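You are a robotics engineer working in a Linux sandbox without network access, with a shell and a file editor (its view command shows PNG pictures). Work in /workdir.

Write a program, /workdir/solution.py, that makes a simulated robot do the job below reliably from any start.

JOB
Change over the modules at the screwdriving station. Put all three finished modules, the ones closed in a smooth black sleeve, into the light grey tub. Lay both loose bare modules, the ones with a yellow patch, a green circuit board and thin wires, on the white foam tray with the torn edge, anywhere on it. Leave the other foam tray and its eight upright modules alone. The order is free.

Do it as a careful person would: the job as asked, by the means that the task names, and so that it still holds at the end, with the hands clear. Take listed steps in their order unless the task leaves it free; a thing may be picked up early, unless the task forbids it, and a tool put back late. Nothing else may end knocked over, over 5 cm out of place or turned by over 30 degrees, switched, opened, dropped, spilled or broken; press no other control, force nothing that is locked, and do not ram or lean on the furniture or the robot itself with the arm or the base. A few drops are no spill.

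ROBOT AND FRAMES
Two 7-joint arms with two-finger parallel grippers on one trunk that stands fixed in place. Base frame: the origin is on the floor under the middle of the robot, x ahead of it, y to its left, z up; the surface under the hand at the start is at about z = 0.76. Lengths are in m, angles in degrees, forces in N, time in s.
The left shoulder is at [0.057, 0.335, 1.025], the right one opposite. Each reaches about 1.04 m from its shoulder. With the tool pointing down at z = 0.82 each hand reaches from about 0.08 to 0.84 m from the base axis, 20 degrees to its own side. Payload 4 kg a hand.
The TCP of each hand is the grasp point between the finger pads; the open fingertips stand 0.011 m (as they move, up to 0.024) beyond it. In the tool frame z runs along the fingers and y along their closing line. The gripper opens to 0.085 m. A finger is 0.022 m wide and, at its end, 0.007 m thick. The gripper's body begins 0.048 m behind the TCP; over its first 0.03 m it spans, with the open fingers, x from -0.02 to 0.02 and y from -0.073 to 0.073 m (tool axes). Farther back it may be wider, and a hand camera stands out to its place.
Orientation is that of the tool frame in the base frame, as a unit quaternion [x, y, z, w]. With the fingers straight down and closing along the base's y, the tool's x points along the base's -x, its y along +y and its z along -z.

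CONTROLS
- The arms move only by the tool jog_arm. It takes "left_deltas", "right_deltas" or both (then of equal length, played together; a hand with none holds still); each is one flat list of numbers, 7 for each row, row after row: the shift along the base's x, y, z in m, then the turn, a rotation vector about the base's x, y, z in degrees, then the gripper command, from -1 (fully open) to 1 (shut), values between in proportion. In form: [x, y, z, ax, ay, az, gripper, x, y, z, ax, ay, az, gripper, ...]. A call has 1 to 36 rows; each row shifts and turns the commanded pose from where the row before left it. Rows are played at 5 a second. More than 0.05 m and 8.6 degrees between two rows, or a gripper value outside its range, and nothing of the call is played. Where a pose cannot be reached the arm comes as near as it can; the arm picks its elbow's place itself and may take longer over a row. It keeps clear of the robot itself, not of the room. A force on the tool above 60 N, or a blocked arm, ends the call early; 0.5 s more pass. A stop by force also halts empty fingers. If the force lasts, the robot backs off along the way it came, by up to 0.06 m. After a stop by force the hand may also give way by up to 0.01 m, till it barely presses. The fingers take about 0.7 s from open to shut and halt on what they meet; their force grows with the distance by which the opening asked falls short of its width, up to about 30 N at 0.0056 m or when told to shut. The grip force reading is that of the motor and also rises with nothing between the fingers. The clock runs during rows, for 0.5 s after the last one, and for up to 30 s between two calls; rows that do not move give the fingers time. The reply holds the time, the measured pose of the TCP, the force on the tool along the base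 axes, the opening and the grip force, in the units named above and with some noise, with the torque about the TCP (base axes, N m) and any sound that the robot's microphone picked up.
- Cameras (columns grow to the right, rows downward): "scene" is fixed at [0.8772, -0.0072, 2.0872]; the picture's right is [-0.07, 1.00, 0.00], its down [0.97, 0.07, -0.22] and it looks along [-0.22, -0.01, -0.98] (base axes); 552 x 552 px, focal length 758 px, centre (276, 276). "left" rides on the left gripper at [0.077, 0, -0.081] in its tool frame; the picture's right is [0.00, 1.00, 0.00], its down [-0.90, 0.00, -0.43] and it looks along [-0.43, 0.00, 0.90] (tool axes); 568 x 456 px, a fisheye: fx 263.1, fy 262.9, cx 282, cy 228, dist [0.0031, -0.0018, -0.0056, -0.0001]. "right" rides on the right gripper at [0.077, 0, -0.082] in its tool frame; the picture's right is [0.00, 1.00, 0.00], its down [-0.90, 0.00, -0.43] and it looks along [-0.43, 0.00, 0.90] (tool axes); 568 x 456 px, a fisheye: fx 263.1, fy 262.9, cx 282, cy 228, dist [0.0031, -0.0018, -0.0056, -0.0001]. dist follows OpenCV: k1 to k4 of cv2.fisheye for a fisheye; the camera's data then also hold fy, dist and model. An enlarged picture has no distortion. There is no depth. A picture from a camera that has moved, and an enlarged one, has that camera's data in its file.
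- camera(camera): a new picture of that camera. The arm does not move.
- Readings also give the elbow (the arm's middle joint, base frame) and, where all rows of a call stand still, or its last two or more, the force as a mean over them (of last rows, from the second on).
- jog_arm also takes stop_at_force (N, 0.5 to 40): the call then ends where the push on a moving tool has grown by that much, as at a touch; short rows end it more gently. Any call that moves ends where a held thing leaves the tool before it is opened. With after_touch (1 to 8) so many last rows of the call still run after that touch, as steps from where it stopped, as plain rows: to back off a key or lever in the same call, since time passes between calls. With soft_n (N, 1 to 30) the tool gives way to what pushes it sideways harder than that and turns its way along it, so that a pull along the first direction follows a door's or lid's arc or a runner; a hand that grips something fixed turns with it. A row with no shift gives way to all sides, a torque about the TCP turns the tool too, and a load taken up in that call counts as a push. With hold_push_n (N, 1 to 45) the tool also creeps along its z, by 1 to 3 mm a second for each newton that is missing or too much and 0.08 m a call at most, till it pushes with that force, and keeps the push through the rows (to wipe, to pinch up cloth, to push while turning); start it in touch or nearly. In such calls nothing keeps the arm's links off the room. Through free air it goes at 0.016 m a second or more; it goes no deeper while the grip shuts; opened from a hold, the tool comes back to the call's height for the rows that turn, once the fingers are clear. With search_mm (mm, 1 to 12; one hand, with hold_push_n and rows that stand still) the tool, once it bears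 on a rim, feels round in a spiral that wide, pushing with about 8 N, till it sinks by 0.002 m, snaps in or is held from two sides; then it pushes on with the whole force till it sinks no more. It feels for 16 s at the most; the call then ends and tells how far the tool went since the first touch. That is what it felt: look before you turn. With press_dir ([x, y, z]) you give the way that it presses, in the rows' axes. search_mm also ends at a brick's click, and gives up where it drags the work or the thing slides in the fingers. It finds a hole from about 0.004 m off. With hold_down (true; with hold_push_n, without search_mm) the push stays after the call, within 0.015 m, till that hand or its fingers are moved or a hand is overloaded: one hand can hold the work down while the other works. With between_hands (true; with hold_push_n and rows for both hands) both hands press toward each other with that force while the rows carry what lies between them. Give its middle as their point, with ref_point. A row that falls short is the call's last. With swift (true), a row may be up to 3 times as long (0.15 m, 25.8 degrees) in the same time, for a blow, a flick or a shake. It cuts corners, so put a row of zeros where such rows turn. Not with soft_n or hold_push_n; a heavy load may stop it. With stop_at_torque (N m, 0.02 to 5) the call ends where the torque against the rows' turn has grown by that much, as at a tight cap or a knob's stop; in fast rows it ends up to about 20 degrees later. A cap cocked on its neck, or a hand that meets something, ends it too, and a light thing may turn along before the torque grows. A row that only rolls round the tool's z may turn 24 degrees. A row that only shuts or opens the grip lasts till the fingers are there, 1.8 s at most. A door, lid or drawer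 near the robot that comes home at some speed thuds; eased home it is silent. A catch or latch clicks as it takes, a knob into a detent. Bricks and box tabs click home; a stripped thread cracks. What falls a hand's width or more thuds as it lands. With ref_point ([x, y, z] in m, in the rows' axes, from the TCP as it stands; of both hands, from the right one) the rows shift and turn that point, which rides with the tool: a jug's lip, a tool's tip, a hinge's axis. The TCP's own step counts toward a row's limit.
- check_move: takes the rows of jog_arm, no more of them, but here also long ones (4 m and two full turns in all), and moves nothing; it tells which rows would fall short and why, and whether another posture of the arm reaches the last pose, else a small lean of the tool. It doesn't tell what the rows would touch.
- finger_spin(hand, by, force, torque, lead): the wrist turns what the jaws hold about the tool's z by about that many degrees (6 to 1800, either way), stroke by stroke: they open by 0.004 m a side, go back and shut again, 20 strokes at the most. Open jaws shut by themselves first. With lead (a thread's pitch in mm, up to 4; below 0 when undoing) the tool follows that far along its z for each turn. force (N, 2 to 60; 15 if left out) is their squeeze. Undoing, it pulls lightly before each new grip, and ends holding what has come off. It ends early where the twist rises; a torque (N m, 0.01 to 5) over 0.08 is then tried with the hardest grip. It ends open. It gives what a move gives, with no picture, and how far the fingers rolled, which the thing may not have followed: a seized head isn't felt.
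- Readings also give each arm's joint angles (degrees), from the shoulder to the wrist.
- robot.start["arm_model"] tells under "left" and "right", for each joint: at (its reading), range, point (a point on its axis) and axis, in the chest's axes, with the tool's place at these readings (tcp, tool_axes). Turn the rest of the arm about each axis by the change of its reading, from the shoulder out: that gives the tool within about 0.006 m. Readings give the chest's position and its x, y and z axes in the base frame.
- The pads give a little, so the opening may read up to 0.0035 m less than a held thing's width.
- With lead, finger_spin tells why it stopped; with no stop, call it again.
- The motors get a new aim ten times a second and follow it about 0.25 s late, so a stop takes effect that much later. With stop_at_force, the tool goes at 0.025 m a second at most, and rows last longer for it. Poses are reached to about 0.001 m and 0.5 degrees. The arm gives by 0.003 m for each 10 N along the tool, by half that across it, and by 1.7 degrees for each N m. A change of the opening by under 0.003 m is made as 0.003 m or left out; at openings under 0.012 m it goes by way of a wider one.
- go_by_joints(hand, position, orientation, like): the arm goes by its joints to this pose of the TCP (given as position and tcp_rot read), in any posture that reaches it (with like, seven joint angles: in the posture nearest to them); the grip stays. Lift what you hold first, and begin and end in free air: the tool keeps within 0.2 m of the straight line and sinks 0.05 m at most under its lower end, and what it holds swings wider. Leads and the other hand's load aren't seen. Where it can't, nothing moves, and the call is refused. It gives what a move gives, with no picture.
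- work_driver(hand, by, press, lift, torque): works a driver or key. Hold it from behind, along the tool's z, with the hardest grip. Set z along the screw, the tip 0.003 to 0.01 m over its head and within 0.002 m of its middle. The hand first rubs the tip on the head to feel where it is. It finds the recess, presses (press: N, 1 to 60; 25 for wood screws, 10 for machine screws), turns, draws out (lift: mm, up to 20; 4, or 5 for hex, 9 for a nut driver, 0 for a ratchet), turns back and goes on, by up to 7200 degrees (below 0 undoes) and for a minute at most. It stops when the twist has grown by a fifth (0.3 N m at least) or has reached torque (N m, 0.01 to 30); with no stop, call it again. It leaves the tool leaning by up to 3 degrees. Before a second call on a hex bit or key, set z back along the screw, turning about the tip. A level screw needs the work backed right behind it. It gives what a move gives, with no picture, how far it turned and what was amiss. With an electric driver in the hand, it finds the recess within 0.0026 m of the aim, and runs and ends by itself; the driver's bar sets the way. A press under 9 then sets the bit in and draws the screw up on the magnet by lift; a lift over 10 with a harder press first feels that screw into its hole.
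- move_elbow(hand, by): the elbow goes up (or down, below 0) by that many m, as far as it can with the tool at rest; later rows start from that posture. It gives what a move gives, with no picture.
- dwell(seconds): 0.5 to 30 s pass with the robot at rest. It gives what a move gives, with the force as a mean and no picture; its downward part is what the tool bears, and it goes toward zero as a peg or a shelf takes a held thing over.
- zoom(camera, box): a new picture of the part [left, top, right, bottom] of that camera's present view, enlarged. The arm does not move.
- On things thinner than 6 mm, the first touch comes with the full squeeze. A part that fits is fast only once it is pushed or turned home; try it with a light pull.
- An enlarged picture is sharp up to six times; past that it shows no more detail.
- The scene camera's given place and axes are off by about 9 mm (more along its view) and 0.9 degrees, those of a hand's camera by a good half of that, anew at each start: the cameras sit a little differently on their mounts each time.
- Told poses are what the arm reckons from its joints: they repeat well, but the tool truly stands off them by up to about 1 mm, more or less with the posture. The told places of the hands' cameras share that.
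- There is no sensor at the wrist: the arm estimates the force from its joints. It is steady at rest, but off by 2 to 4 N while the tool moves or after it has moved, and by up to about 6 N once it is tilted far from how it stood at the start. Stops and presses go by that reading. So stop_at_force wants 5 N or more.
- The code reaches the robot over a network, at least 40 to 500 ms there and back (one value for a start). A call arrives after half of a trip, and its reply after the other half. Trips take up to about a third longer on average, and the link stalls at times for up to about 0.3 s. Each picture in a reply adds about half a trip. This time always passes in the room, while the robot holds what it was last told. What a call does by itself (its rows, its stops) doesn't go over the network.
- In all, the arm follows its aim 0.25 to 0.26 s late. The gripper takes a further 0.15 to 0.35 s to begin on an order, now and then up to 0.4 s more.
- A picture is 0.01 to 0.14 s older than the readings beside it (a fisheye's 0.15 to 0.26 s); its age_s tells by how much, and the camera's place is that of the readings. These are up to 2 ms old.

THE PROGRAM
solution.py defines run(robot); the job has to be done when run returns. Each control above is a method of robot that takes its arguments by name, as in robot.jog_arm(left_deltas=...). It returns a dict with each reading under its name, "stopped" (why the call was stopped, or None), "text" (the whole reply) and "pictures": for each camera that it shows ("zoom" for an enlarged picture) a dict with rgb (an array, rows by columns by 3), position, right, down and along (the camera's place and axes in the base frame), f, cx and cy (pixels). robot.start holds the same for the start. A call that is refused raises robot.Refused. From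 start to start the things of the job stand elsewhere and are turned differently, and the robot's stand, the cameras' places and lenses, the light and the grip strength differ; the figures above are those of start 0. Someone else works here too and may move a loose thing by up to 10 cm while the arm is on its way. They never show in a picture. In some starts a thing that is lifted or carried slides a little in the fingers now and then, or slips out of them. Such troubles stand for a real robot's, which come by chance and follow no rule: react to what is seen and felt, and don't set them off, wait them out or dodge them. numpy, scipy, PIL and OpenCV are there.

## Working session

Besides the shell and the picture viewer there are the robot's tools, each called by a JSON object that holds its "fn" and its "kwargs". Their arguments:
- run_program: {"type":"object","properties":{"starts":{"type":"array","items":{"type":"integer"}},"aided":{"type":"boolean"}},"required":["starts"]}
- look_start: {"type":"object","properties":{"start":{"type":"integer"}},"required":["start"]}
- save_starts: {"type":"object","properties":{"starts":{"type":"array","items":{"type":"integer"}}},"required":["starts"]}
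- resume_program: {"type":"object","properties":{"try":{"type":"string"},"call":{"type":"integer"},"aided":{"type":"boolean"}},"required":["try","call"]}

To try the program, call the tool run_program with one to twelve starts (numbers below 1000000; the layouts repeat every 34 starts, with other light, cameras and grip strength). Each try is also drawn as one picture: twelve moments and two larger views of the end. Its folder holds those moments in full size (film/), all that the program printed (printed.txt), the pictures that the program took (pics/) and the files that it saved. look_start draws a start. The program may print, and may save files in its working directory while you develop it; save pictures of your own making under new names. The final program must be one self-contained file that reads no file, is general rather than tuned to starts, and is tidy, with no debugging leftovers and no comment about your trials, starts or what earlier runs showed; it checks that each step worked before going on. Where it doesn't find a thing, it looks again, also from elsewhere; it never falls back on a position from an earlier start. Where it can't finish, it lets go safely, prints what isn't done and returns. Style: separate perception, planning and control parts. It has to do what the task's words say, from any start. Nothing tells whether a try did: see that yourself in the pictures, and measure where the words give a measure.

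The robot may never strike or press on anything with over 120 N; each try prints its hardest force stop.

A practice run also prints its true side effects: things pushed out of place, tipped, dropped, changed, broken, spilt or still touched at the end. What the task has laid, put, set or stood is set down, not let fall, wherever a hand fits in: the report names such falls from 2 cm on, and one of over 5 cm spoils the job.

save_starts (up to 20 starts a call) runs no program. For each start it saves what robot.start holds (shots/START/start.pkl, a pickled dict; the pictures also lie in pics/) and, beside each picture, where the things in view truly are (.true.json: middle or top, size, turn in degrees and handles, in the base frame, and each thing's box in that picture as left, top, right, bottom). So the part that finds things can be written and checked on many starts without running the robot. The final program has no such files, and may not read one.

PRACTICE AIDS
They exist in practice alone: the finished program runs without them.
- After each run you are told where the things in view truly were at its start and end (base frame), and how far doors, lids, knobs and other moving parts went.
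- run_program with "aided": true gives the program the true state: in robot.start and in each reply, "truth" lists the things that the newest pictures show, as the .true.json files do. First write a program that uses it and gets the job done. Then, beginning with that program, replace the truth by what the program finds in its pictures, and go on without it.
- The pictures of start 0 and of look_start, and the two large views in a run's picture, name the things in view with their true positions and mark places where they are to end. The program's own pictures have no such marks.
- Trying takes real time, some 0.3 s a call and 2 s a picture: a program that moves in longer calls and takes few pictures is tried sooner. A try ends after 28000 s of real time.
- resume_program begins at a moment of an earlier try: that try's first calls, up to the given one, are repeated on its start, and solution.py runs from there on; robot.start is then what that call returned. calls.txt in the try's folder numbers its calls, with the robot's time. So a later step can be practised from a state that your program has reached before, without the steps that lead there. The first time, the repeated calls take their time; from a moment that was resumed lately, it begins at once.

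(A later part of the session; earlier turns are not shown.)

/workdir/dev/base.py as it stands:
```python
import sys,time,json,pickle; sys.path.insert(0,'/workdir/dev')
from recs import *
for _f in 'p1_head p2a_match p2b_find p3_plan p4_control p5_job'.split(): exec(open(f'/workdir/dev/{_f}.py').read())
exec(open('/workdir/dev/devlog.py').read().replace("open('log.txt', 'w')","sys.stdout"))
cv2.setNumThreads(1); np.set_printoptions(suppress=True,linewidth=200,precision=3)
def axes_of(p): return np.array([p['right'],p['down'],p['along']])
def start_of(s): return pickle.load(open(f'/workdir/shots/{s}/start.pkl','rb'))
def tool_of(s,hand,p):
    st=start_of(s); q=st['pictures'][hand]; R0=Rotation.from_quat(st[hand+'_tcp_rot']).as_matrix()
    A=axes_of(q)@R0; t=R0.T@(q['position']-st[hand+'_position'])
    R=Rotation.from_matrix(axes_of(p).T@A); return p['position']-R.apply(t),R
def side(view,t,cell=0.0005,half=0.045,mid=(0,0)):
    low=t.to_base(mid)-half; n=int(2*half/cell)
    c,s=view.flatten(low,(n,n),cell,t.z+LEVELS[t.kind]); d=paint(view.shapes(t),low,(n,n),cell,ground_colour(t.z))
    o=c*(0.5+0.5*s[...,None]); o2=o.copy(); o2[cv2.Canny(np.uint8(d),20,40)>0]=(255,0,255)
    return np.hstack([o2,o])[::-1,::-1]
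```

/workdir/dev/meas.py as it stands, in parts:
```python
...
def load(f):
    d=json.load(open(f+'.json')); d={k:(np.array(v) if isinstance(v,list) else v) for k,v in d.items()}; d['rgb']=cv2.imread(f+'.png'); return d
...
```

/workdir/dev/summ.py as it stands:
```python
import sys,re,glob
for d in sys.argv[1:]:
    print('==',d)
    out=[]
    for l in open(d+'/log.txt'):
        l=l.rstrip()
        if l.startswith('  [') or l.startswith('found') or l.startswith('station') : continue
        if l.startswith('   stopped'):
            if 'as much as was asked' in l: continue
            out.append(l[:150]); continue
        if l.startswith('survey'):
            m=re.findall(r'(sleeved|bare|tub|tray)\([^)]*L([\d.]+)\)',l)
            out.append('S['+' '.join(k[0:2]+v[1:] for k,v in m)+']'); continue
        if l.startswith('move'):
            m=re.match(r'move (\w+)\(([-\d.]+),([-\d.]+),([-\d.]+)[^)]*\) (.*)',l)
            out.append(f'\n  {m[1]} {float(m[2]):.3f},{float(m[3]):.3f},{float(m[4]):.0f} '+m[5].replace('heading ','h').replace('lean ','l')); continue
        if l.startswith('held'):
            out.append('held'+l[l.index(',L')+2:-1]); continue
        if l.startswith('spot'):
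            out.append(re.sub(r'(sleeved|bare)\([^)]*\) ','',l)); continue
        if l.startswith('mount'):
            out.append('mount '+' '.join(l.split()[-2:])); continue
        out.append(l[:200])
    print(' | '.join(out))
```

View /workdir/runs/012_start40/film.png

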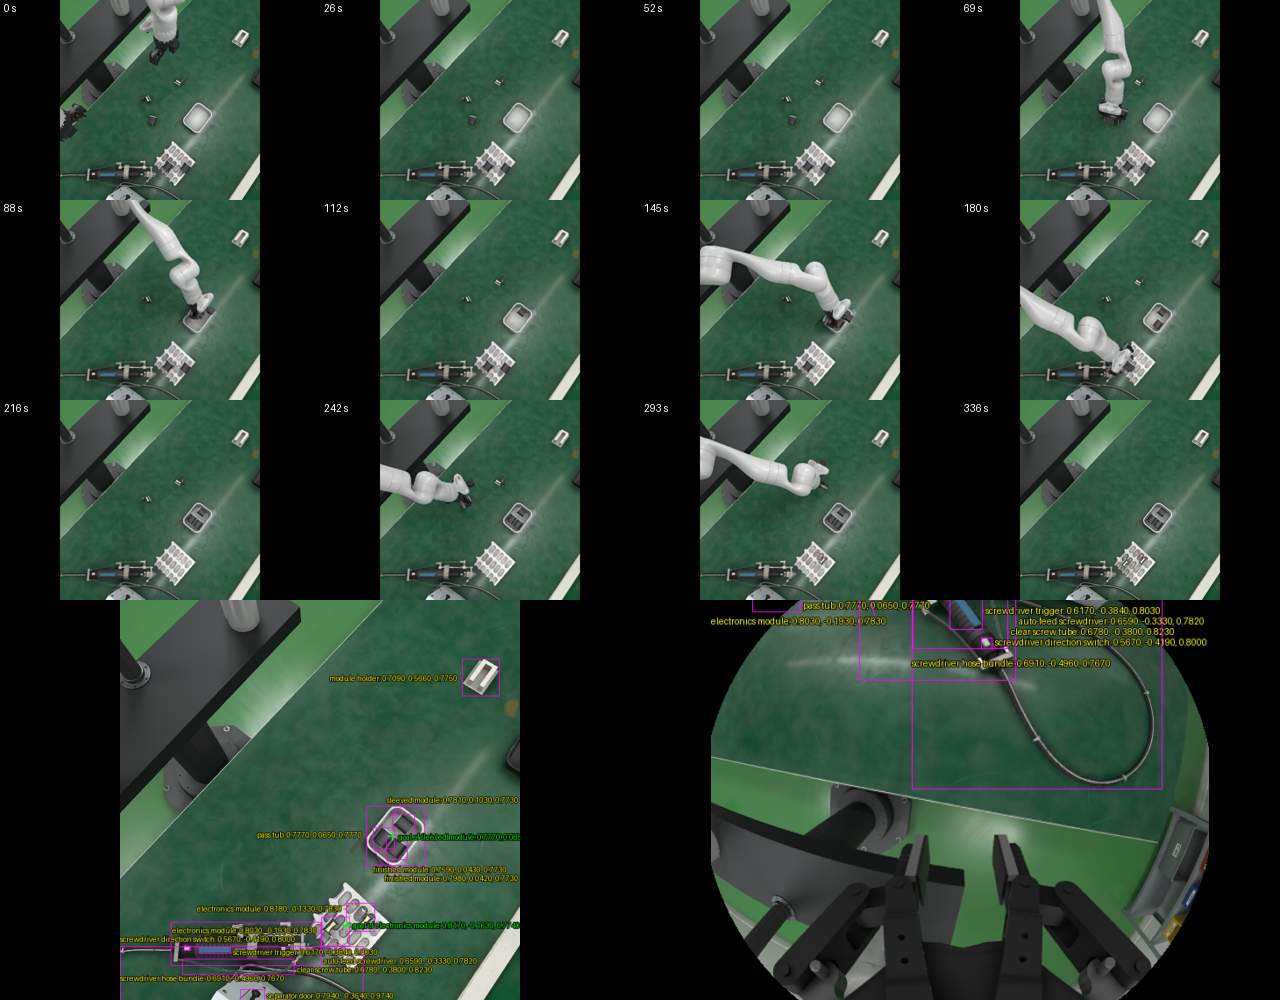

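```bash
cd /workdir && cat dev/feat.py | head -30; cat dev/tplan.py; cat dev/stub.py | head -40; python dev/summ.py runs/011_start35 runs/011_start38 | cut -c1-420
```

```text
exec(open('/workdir/dev/base.py').read())
import re
LOG=lambda *a:None
pat=re.compile(r'(sleeved|bare|tub|tray)\(([-\d.]+),([-\d.]+),([-\d.]+),z([\d.]+),L([-\d.]+)\)')
P=lambda l:[Thing(m[0],np.array([float(m[1]),float(m[2])]),float(m[3]),float(m[4]),float(m[5])) for m in pat.findall(l)]
def views(d):
    """yields (camera, view, found, truth, world) for the logged module searches"""
    cor={'left':np.zeros(6),'right':np.zeros(6),'scene':np.zeros(6)}; n=cam=None; truth=[]; held=None
    for l in open(d+'/log.txt'):
        if l.startswith('  ['):
            n=int(l[3:l.index(']')]); cam=l.split()[1]; held=None
            if 'TRUTH' in l: truth=P(l)
        if l.startswith('mount'):
            r=load(f'{d}/rec_{n:03d}.pkl'); cor[cam]=find_mount(r['pic'],np.array(r['rep'][cam+'_position']),Rotation.from_quat(r['rep'][cam+'_tcp_rot']))
        if l.startswith('scene gaps'):
            r=load(f'{d}/rec_{n:03d}.pkl'); cor['scene'][:3]+=axes_of(r['pic'])[:,:2]@np.mean(eval(l[10:]),axis=0)
        if l.startswith('held'): held=P(l)[0]
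        if l.startswith('found'):
            def make(n=n,cam=cam,held=held):
                r=load(f'{d}/rec_{n:03d}.pkl'); v=View(r['pic'],cor[cam])
                if cam!='scene':
                    xyz,rot=np.array(r['rep'][cam+'_position']),Rotation.from_quat(r['rep'][cam+'_tcp_rot'])
                    for box in gripper_boxes(r['rep'][cam+'_grip_width'])[1:]: v.hide(xyz+rot.apply(block(*[(min(s)-0.002,max(s)+0.002) for s in box])))
                    if held: v.hide(held.solid(block((-0.023,0.023),(-0.02,0.02),(0,MODULE_HEIGHT))))
                v.rec=r; v.held=held
                return v
            yield cam,n,make,P(l),truth
if __name__=='__main__':
    rows=[]
    for d in sorted(sum((glob.glob(f'/workdir/runs/{a}_start*') for a in sys.argv[1:]),[])):
import sys,json,pickle,time; sys.path.insert(0,'.')
from solution import *
for s in map(int,sys.argv[1:]):
    st=pickle.load(open(f'shots/{s}/start.pkl','rb')); P=Planner(st); w=World()
    Eyes(None).merge(w,from_truth(json.load(open(f'shots/{s}/pics/000_scene.true.json'))))
    o=[]
    for i in range(9):
        t=time.time(); m=P.next_move(w)
        if m is None: break
        o.append(f"{m.module.kind[0]}:{m.hold.hand[0]} l{m.hold.lean} h{m.pick.heading:.0f} w{m.hold.width*1e3:.0f} {m.goal} c{m.cost:.1f} {time.time()-t:.1f}s")
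        w=replace(w,modules=w.without(m.module).modules+[m.spot])
    print(s,sum(map(w.is_home,w.modules)),' | '.join(o))

import pickle, time
def LOG(*a): print(*[round(float(x),4) if isinstance(x,(float,np.floating)) else x for x in a])
Thing.__repr__=lambda s:f'{s.kind}({s.xy[0]:.4f},{s.xy[1]:.4f},{s.yaw:.1f},z{s.z:.3f})'
def from_truth(t):
    out=[]
    for x in (t['things'] if isinstance(t,dict) else t):
        n=x['name']
        if n in('finished module','sleeved module'): th=Thing('sleeved',np.array(x['centre'][:2])-turn((0.0038,0),x['yaw']),x['yaw'],x['foot_top_z'][0])
        elif n=='electronics module': th=Thing('bare',np.array(x['centre'][:2])+turn((0.0105-x['size'][0]/2,0),x['yaw']),x['yaw'],x['foot_top_z'][0])
        elif n=='pass tub': th=Thing('tub',np.array(x['centre'][:2]),x['yaw'])
        elif n=='torn foam tray' and 'top' in x: th=Thing('tray',np.array(x['top'][:2])-turn((0.0015,0.001),x['yaw']+90),x['yaw']+90)
        else: continue
        th.raw=x; out.append(th)
    return out
class Eyes:
    def __init__(s,robot): s.robot=robot; s.n=0
    def rec(s,rep,tag,**k):
        pic=list(rep['pictures'].values())[0]; d=dict(pic); d['rgb']=cv2.imencode('.png',pic['rgb'])[1]
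        pickle.dump(dict(pic=d,tag=tag,truth=rep['truth'],rep={a:b for a,b in rep.items() if a not in('pictures','truth')},**k),open(f'rec_{s.n:03d}.pkl','wb')); s.n+=1
        return from_truth(rep['truth'])
    def calibrate(s,hand): s.rec(s.robot.camera(camera=hand),'calib',hand=hand)
    def survey(s):
        rep=s.robot.camera(camera='scene'); T=s.rec(rep,'scene'); p=rep['pictures']['scene']
        P=np.array([(x,y,0.77) for x in(0.43,0.95) for y in(-0.33,0.26)])-p['position']
        uv=np.stack([P@p['right'],P@p['down']],1)/(P@p['along'])[:,None]*p['f']+(p['cx'],p['cy'])
        lo,hi=np.clip(uv.min(0),0,552),np.clip(uv.max(0),0,552); mid=(lo+hi)/2
        if s.n<5 or s.n%2:
            for a,b in product((0,1),(0,1)):
                box=[(lo[0],mid[0])[a],(lo[1],mid[1])[b],(mid[0],hi[0])[a],(mid[1],hi[1])[b]]
                s.rec(s.robot.zoom(camera='scene',box=[int(v) for v in box]),'tile')
        w=World(); s.merge(w,T); LOG('survey',[(t,t.raw.get('tilt')) for t in w.modules],w.tub,w.tray); return w
    def merge(s,w,T):
        for t in T:
            if t.kind=='tub': w.tub=t
            if t.kind=='tray': w.tray=t
        w.modules=[t for t in T if t.kind in WANTED]
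    def look(s,hand,world,focus,held=None):
        T=s.rec(s.robot.camera(camera=hand),'look',hand=hand,focus=focus,held=None if held is None else (held.kind,held.xy,held.yaw,held.z))
        w=replace(world); s.merge(w,T); h=None
== runs/011_start35
mount 0.88 0.068 | mount 0.8778 0.031 | scene gaps [[-0.0111, 0.0078], [-0.0097, 0.0089]] | S[sl.61 sl.50 sl.40 ba.47 ba.44 tu.72 tr.65] | 
  sleeved 0.642,-0.095,-48 left l24 h-47 layout 0.2 t 39.0 | grip 0.0353 0.0354 | held0.51 | spot layout 0.1967 slid 0.0003 | touch 0.0008 True | S[sl.55 sl.50 sl.40 ba.47 ba.44 tu.72 tr.65] | 
  sleeved 0.839,-0.215,84 right l30 h-6 layout 1.4 t 113.9 | grip 0.0387 0.039 | DROPPED sleeved | S[sl.55 sl.50 sl.38 ba.47 ba.44 tu.73 tr.73] | 
  sleeved 0.771,-0.253,86 right l30 h-4 layout 5.4 t 165.1 | grip 0.0387 0.039 | DROPPED sleeved | S[sl.56 sl.37 ba.47 ba.44 tu.72 tr.75] | 
  sleeved 0.767,-0.082,-95 right l39 h85 layout 10.6 t 228.3 | grip 0.0425 0.039 | PICK FAILED 0.0003 | S[sl.60 sl.43 sl.24 ba.47 ba.44 tu.73 tr.76] | 
  sleeved 0.718,-0.099,82 left l30 h-8 layout 3.6 t 292.7 | grip 0.0387 0.039 | held0.42 | spot layout 0.1814 slid -0.0003 | touch 0.0005 True | S[sl.61 sl.37 sl.25 ba.47 ba.44 tu.74 tr.76] | 
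  sleeved 0.767,-0.083,-94 left l33 h-4 layout 6.6 t 359.1 | grip 0.0425 0.039 | PICK FAILED 0.0004 | S[sl.62 sl.39 sl.26 ba.47 ba.44 tu.74 tr.76] | 
  sleeved 0.767,-0.085,-94 left l30 h-3 layout 9.6 t 413.4 | grip 0.0425 0.039 | PICK FAILED 0.0002 | S[sl.61 sl.37 sl.25 ba.47 ba.44 tu.74 tr.76] | 
  sleeved 0.766,-0.086,-92 right l30 h-2 layout 12.8 t 469.6 | grip 0.0425 0.039 | PICK FAILED -0.0002 | S[sl.62 sl.39 sl.25 ba.47 ba.44 tu.73 tr.76] | 
  sleeved 0.766,-0.087,-92 right l30 h-3 layout 15.4 t 523.4 | grip 0.0425 0.039 | PICK FAILED -0.0002 | S[sl.62 sl.39 sl.24 ba.47 ba.44 tu.73 tr.75] | 
  sleeved 0.766,-0.089,-92 right l21 h88 tub floor 4.6 t 577.3 | grip 0.0353 0.0354 | held0.73 | spot tub floor 3.8245 slid 0.0017 | DROPPED sleeved | S[sl.61 sl.41 ba.47 ba.43 tu.73 tr.76] | 
  bare 0.517,-0.055,-2 right l24 h-1 tray 0.3 t 638.3 | grip 0.0353 0.0354 | held0.53 | spot tray 0.0704 slid 0.0006 | DROPPED bare | S[sl.60 sl.41 ba.43 ba.33 tu.73 tr.72] | 
  bare 0.469,0.025,101 right l12 h101 tray 0.9 t 692.5 | grip 0.0353 0.0354 | held0.64 | spot tray 0.8351 slid 0.0001 | touch -0.0006 True | S[sl.60 sl.41 ba.33 ba.26 tu.73 tr.68] | search [sleeved(0.7578,0.0201,-4.2,z0.764,L0.42), sleeved(0.7744,-0.0297,86.2,z0.764,L0.33), bare(0.7578,-0.2472,-9.5,z0.774,L0.26), bare(0.7655,-0.1896,-6.9,z0.774,L0.25)] tub(0.7550,-0.0095,87.9,z0. | search [sleeved(0.7626,0.0232,-4.1,
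== runs/011_start38
mount 0.8903 0.0244 | mount 0.9121 0.0847 | scene gaps [[-0.0085, -0.0], [-0.0086, 0.0024]] | S[sl.74 sl.54 sl.44 ba.50 ba.49 tu.74 tr.60] | 
  sleeved 0.666,-0.110,149 left l24 h-31 layout 0.2 t 39.5 | S[sl.76 sl.54 sl.43 ba.50 ba.49 tu.74 tr.60] | 
  sleeved 0.633,-0.150,136 left l24 h-44 layout 0.2 t 74.8 | grip 0.0352 0.0354 | DROPPED sleeved | S[sl.54 sl.44 ba.50 ba.49 tu.73 tr.60] | 
  sleeved 0.811,-0.195,-90 right l33 h78 layout 8.0 t 125.3 |    stopped: stopped in row 20 (right hand): the arm was blocked (hand on something outside); the commanded pose is now the measured one t 149.1 | S[sl.54 sl.44 ba.50 ba.49 tu.73 tr.60] | 
  sleeved 0.811,-0.195,-90 right l33 h78 layout 8.0 t 162.7 |    stopped: stopped in row 17 (right hand): the force on the tool passed its limit at 60 N (the readings are from after the stop); the commanded pose  |    stopped: stopped in row 5 (right hand): the arm was blocked (hand on something outside); the commanded pose is now the measured one t 191.9 | S[sl.54 sl.44 ba.50 ba.49 tu.73 tr.60] | 
  sleeved 0.876,-0.151,-90 right l30 h0 tub floor 1.2 t 203.0 | grip 0.0392 0.039 | held0.49 | spot tub floor 0.0 slid 0.0003 | touch 0.0004 False | S[sl.64 sl.54 ba.50 ba.49 tu.74 tr.67] | 
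  sleeved 0.811,-0.195,-90 right l30 h1 tub floor 14.1 t 275.2 | grip 0.0389 0.039 | held0.51 | spot tub floor 9.118 slid 0.0006 | DROPPED sleeved | S[sl.62 sl.59 ba.50 ba.49 tu.74 tr.69] | 
  bare 0.578,-0.095,-166 right l24 h14 tray 0.1 t 339.8 | grip 0.0352 0.0354 | DROPPED bare | S[sl.62 sl.58 ba.49 ba.29 tu.74 tr.64] | 
  bare 0.507,0.021,114 right l24 h114 tray 1.2 t 391.4 | grip 0.0348 0.0354 | DROPPED bare | S[sl.62 sl.58 ba.29 tu.74 tr.64] | search [sleeved(0.7895,0.0679,-59.8,z0.764,L0.62), bare(0.7963,-0.1790,-137.2,z0.774,L0.44)] tub(0.7821,0.0624,88.8,z0.760,L0.72) tray(0.8237,-0.1663,-3.0,z0.760,L0.69) | search [sleeved(0.7902,0.0683,-60.1,z0.764,L0.38), sleeved(0.7291,0.1254,-102.8,z0.760,L0.30), sleeved(0.7613,0.0301,-0.0
  sleeved 0.731,0.127,-101 left l12 h79 tub floor 17.5 t 542.0 | S[sl.62 sl.58 ba.29 tu.74 tr.64] | search [sleeved(0.7895,0.0679,-59.8,z0.764,L0.62), bare(0.7964,-0.1789,-137.4,z0.774,L0.44)] tub(0.7821,0.0624,88.8,z0.760,L0.72) tray(0.8236,-0.1662,-3.0,z0.760,L0.70) | search [sleeved(0.7901,0.0683,-60.6,z0.764,L0.39), sleeved(0.7290,0.1252,-103.0,z0.760,L0.30), sleeved(0.7611,0.0301,-0.1,z0.764,L0.26), bare(0.7964,
  sleeved 0.731,0.127,-101 left l30 h-11 tub floor 16.7 t 647.8 | S[sl.62 sl.58 ba.29 tu.74 tr.64] | search [sleeved(0.7897,0.0681,-59.7,z0.764,L0.60), bare(0.7963,-0.1788,-137.4,z0.774,L0.45)] tub(0.7822,0.0627,89.2,z0.760,L0.72) tray(0.8237,-0.1660,-3.0,z0.760,L0.69) | search [sleeved(0.7900,0.0679,-60.2,z0.764,L0.38), sleeved(0.7290,0.1250,-102.7,z0.760,L0.30), sleeved(0.7610,0.0297,-0.2,z0.764,L0.25), bare(0.7963
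  sleeved 0.730,0.127,-102 left l12 h54 tub floor 16.0 t 752.0 | S[sl.63 sl.58 ba.29 tu.74 tr.64] | search [sleeved(0.7897,0.0680,-59.9,z0.764,L0.58), bare(0.7963,-0.1789,-137.6,z0.774,L0.44)] tub(0.7820,0.0626,88.8,z0.760,L0.71) tray(0.8236,-0.1662,-3.0,z0.760,L0.69) | search [sleeved(0.7901,0.0681,-60.5,z0.764,L0.38), sleeved(0.7289,0.1252,-102.6,z0.760,L0.31), sleeved(0.7612,0.0298,0.5,z0.764,L0.26), bare(0.7963,-
  sleeved 0.730,0.127,-100 left l30 h-10 tub floor 18.1 t 859.8 | S[sl.62 sl.58 ba.29 tu.74 tr.64] | search [sleeved(0.7894,0.0679,-59.6,z0.764,L0.58), bare(0.7961,-0.1789,-137.4,z0.774,L0.44)] tub(0.7818,0.0624,88.7,z0.760,L0.72) tray(0.8234,-0.1661,-3.0,z0.760,L0.70) | search [sleeved(0.7902,0.0682,-61.4,z0.764,L0.37), sleeved(0.7292,0.1252,-103.2,z0.760,L0.31), sleeved(0.7613,0.0300,0.1,z0.764,L0.25), bare(0.7961,
  sleeved 0.731,0.127,-100 left l12 h80 tub floor 17.9 t 965.4 | S[sl.62 sl.58 ba.30 tu.74 tr.64] | search [sleeved(0.7889,0.0674,-59.7,z0.764,L0.57), bare(0.7960,-0.1793,-136.9,z0.774,L0.43)] tub(0.7815,0.0622,88.8,z0.760,L0.71) tray(0.8230,-0.1663,-3.0,z0.760,L0.70) | search [sleeved(0.7900,0.0682,-60.0,z0.764,L0.38), sleeved(0.7288,0.1252,-102.6,z0.760,L0.31), sleeved(0.7609,0.0299,0.1,z0.764,L0.26), bare(0.7960,-
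  sleeved 0.730,0.127,-100 left l15 h80 tub floor 18.0 t 1069.4 | S[sl.62 sl.58 ba.29 tu.74 tr.64] | search [sleeved(0.7895,0.0680,-60.0,z0.764,L0.61), bare(0.7963,-0.1787,-137.1,z0.774,L0.44)] tub(0.7820,0.0626,88.7,z0.760,L0.72) tray(0.8237,-0.1660,-3.0,z0.760,L0.69) | search [sleeved(0.7901,0.0681,-60.0,z0.764,L0.38), sleeved(0.7288,0.1253,-102.9,z0.760,L0.31), sleeved(0.7611,0.0300,-1.0,z0.764,L0.25), bare(0.7963
  sleeved 0.730,0.127,-100 left l15 h80 tub floor 17.4 t 1175.0 | S[sl.62 sl.58 ba.29 tu.74 tr.64] | search [sleeved(0.7895,0.0679,-59.9,z0.764,L0.59), bare(0.7962,-0.1789,-137.6,z0.774,L0.44)] tub(0.7819,0.0624,88.8,z0.760,L0.72) tray(0.8234,-0.1661,-3.0,z0.760,L0.69) | search [sleeved(0.7902,0.0679,-59.9,z0.764,L0.37), sleeved(0.7290,0.1250,-102.7,z0.760,L0.30), sleeved(0.7612,0.0297,0.3,z0.764,L0.27), bare(0.7962,
  sleeved 0.730,0.127,-101 left l21 h-101 tub floor 15.8 t 1283.4 | S[sl.63 sl.58 ba.29 tu.74 tr.64] | search [sleeved(0.7895,0.0680,-60.0,z0.764,L0.61), bare(0.7964,-0.1790,-137.5,z0.774,L0.44)] tub(0.7822,0.0626,88.8,z0.760,L0.72) tray(0.8239,-0.1663,-3.0,z0.760,L0.70) | search [sleeved(0.7906,0.0689,-58.5,z0.764,L0.38), sleeved(0.7293,0.1260,-101.6,z0.760,L0.30), sleeved(0.7617,0.0307,-0.5,z0.764,L0.25), bare(0.79
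  sleeved 0.730,0.127,-100 left l12 h-100 tub floor 16.7 t 1397.2 | S[sl.63 sl.58 ba.29 tu.74 tr.64] | search [sleeved(0.7894,0.0680,-59.9,z0.764,L0.63), bare(0.7963,-0.1790,-137.5,z0.774,L0.44)] tub(0.7819,0.0625,88.8,z0.760,L0.72) tray(0.8235,-0.1661,-3.2,z0.760,L0.69) | search [sleeved(0.7909,0.0683,-60.4,z0.764,L0.40), sleeved(0.7297,0.1256,-102.6,z0.760,L0.31), sleeved(0.7618,0.0302,0.4,z0.764,L0.27), bare(0.796
  sleeved 0.730,0.127,-100 left l12 h80 tub floor 16.9 t 1509.6 | S[sl.62 sl.58 ba.29 tu.74 tr.64] | search [sleeved(0.7895,0.0679,-59.8,z0.764,L0.60), bare(0.7963,-0.1790,-137.0,z0.774,L0.42)] tub(0.7820,0.0623,88.7,z0.760,L0.72) tray(0.8236,-0.1664,-3.0,z0.760,L0.70) | search [sleeved(0.7901,0.0680,-60.0,z0.764,L0.39), sleeved(0.7290,0.1252,-102.4,z0.760,L0.31), sleeved(0.7611,0.0299,0.6,z0.764,L0.26), bare(0.7963,
  sleeved 0.731,0.127,-100 left l15 h80 tub floor 15.7 t 1617.1 | S[sl.62 sl.58 ba.29 tu.74 tr.64] | search [sleeved(0.7894,0.0680,-59.7,z0.764,L0.59), bare(0.7962,-0.1788,-137.1,z0.774,L0.45)] tub(0.7818,0.0625,88.8,z0.760,L0.72) tray(0.8234,-0.1661,-3.0,z0.760,L0.69) | search [sleeved(0.7904,0.0680,-59.9,z0.764,L0.39), sleeved(0.7293,0.1252,-102.8,z0.760,L0.31), sleeved(0.7613,0.0299,-0.4,z0.764,L0.25), bare(0.7962
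  sleeved 0.731,0.127,-100 left l12 h80 tub floor 18.8 t 1722.9 | S[sl.62 sl.58 ba.29 tu.74 tr.64] | search [sleeved(0.7889,0.0677,-59.9,z0.764,L0.60), bare(0.7961,-0.1788,-137.4,z0.774,L0.43)] tub(0.7819,0.0625,88.7,z0.760,L0.72) tray(0.8233,-0.1660,-3.0,z0.760,L0.70) | search [sleeved(0.7902,0.0681,-61.5,z0.764,L0.38), sleeved(0.7290,0.1252,-103.0,z0.760,L0.31), sleeved(0.7613,0.0301,0.4,z0.764,L0.26), bare(0.7961,
  sleeved 0.730,0.127,-100 left l15 h80 tub floor 15.2 t 1828.1 | S[sl.62 sl.58 ba.30 tu.74 tr.64] | search [sleeved(0.7895,0.0678,-59.9,z0.764,L0.61), bare(0.7963,-0.1794,-137.5,z0.774,L0.45)] tub(0.7819,0.0623,88.8,z0.760,L0.72) tray(0.8235,-0.1663,-3.3,z0.760,L0.69) | search [sleeved(0.7901,0.0678,-60.1,z0.764,L0.39), sleeved(0.7289,0.1250,-102.6,z0.760,L0.31), sleeved(0.7611,0.0297,-0.7,z0.764,L0.25), bare(0.7963
  sleeved 0.730,0.127,-100 left l15 h-100 tub floor 17.2 t 1935.2 | S[sl.63 sl.58 ba.29 tu.74 tr.64] | search [sleeved(0.7894,0.0680,-59.8,z0.764,L0.59), bare(0.7961,-0.1787,-137.4,z0.774,L0.44)] tub(0.7818,0.0625,88.8,z0.760,L0.72) tray(0.8234,-0.1660,-3.0,z0.760,L0.69) | search [sleeved(0.7907,0.0684,-58.6,z0.764,L0.40), sleeved(0.7295,0.1256,-102.5,z0.760,L0.30), sleeved(0.7616,0.0301,0.9,z0.764,L0.26), bare(0.796
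  sleeved 0.730,0.127,-101 left l15 h79 tub floor 16.0 t 2047.1 | S[sl.62 sl.58 ba.30 tu.74 tr.64] | search [sleeved(0.7895,0.0679,-60.0,z0.764,L0.62), bare(0.7964,-0.1790,-137.4,z0.774,L0.44)] tub(0.7821,0.0625,88.8,z0.760,L0.72) tray(0.8237,-0.1662,-3.0,z0.760,L0.69) | search [sleeved(0.7897,0.0679,-60.6,z0.764,L0.39), sleeved(0.7286,0.1250,-102.9,z0.760,L0.31), sleeved(0.7609,0.0297,0.2,z0.764,L0.27), bare(0.7964,
  sleeved 0.730,0.126,-100 left l15 h80 tub floor 16.5 t 2156.1 | S[sl.62 sl.58 ba.30 tu.74 tr.64]
```

```bash
cd /workdir && python - <<'E'
import json,glob,collections,numpy as np
d=collections.defaultdict(list)
for f in sorted(glob.glob('shots/*/pics/*.true.json')):
    t=json.load(open(f)); t=t['things'] if isinstance(t,dict) else t
    for x in t: d[x['name']].append((x.get('centre') or x.get('top'))+(x.get('size') or [0,0,0])[:3])
for k,v in d.items():
    try:
        v=np.array(v); print(k,len(v),v[:,:3].min(0).round(2),v[:,:3].max(0).round(2),v[0,3:])
    except Exception as e: print(k,len(v),v[0])
E
ls shots start0/pics
```

```text
finished module 120 [ 0.74 -0.3   0.78] [ 0.92 -0.07  0.78] [0.047 0.035 0.018]
pass tub 60 [ 0.73 -0.04  0.78] [0.83 0.14 0.78] [0.125 0.092 0.034]
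sleeved module 60 [ 0.49 -0.2   0.77] [ 0.71 -0.02  0.77] [0.047 0.035 0.018]
electronics module 120 [ 0.43 -0.14  0.77] [0.75 0.18 0.77] [0.062 0.035 0.018]
torn foam tray 72 [0.871, -0.122, 0.774, 0.1, 0.11]
screwdriver direction switch 60 [ 0.49 -0.5   0.8 ] [ 0.64 -0.35  0.8 ] [0. 0. 0.]
screwdriver trigger 60 [ 0.54 -0.47  0.8 ] [ 0.69 -0.32  0.8 ] [0. 0. 0.]
clear screw tube 57 [ 0.6  -0.47  0.82] [ 0.75 -0.32  0.82] [0. 0. 0.]
auto-feed screwdriver 57 [ 0.59 -0.42  0.78] [ 0.73 -0.27  0.78] [0.33  0.088 0.044]
separator door 51 [ 0.72 -0.47  0.97] [ 0.86 -0.29  0.97] [0. 0. 0.]
feeder power switch 18 [ 0.69 -0.55  1.08] [ 0.84 -0.42  1.08] [0. 0. 0.]
vibration dial 30 [ 0.71 -0.53  1.07] [ 0.83 -0.37  1.07] [0. 0. 0.]
counter reset button 12 [ 0.78 -0.55  1.06] [ 0.84 -0.42  1.06] [0. 0. 0.]
screwdriver hose bundle 33 [ 0.61 -0.55  0.77] [ 0.74 -0.42  0.77] [0. 0. 0.]
tape strip 33 [ 0.67 -0.09  0.76] [0.77 0.07 0.76] [0.047 0.012 0.   ]
screw feeder 9 [ 0.82 -0.53  0.91] [ 0.9  -0.46  0.91] [0.355 0.249 0.3  ]
screw hopper 3 [ 0.93 -0.52  1.03] [ 0.93 -0.52  1.03] [0.108 0.105 0.05 ]
shots:
0
1
10
11
12
13
14
15
16
17
18
19
2
3
4
5
6
7
8
9

start0/pics:
000_left.json
000_left.png
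000_right.json
000_right.png
000_scene.json
000_scene.png
```

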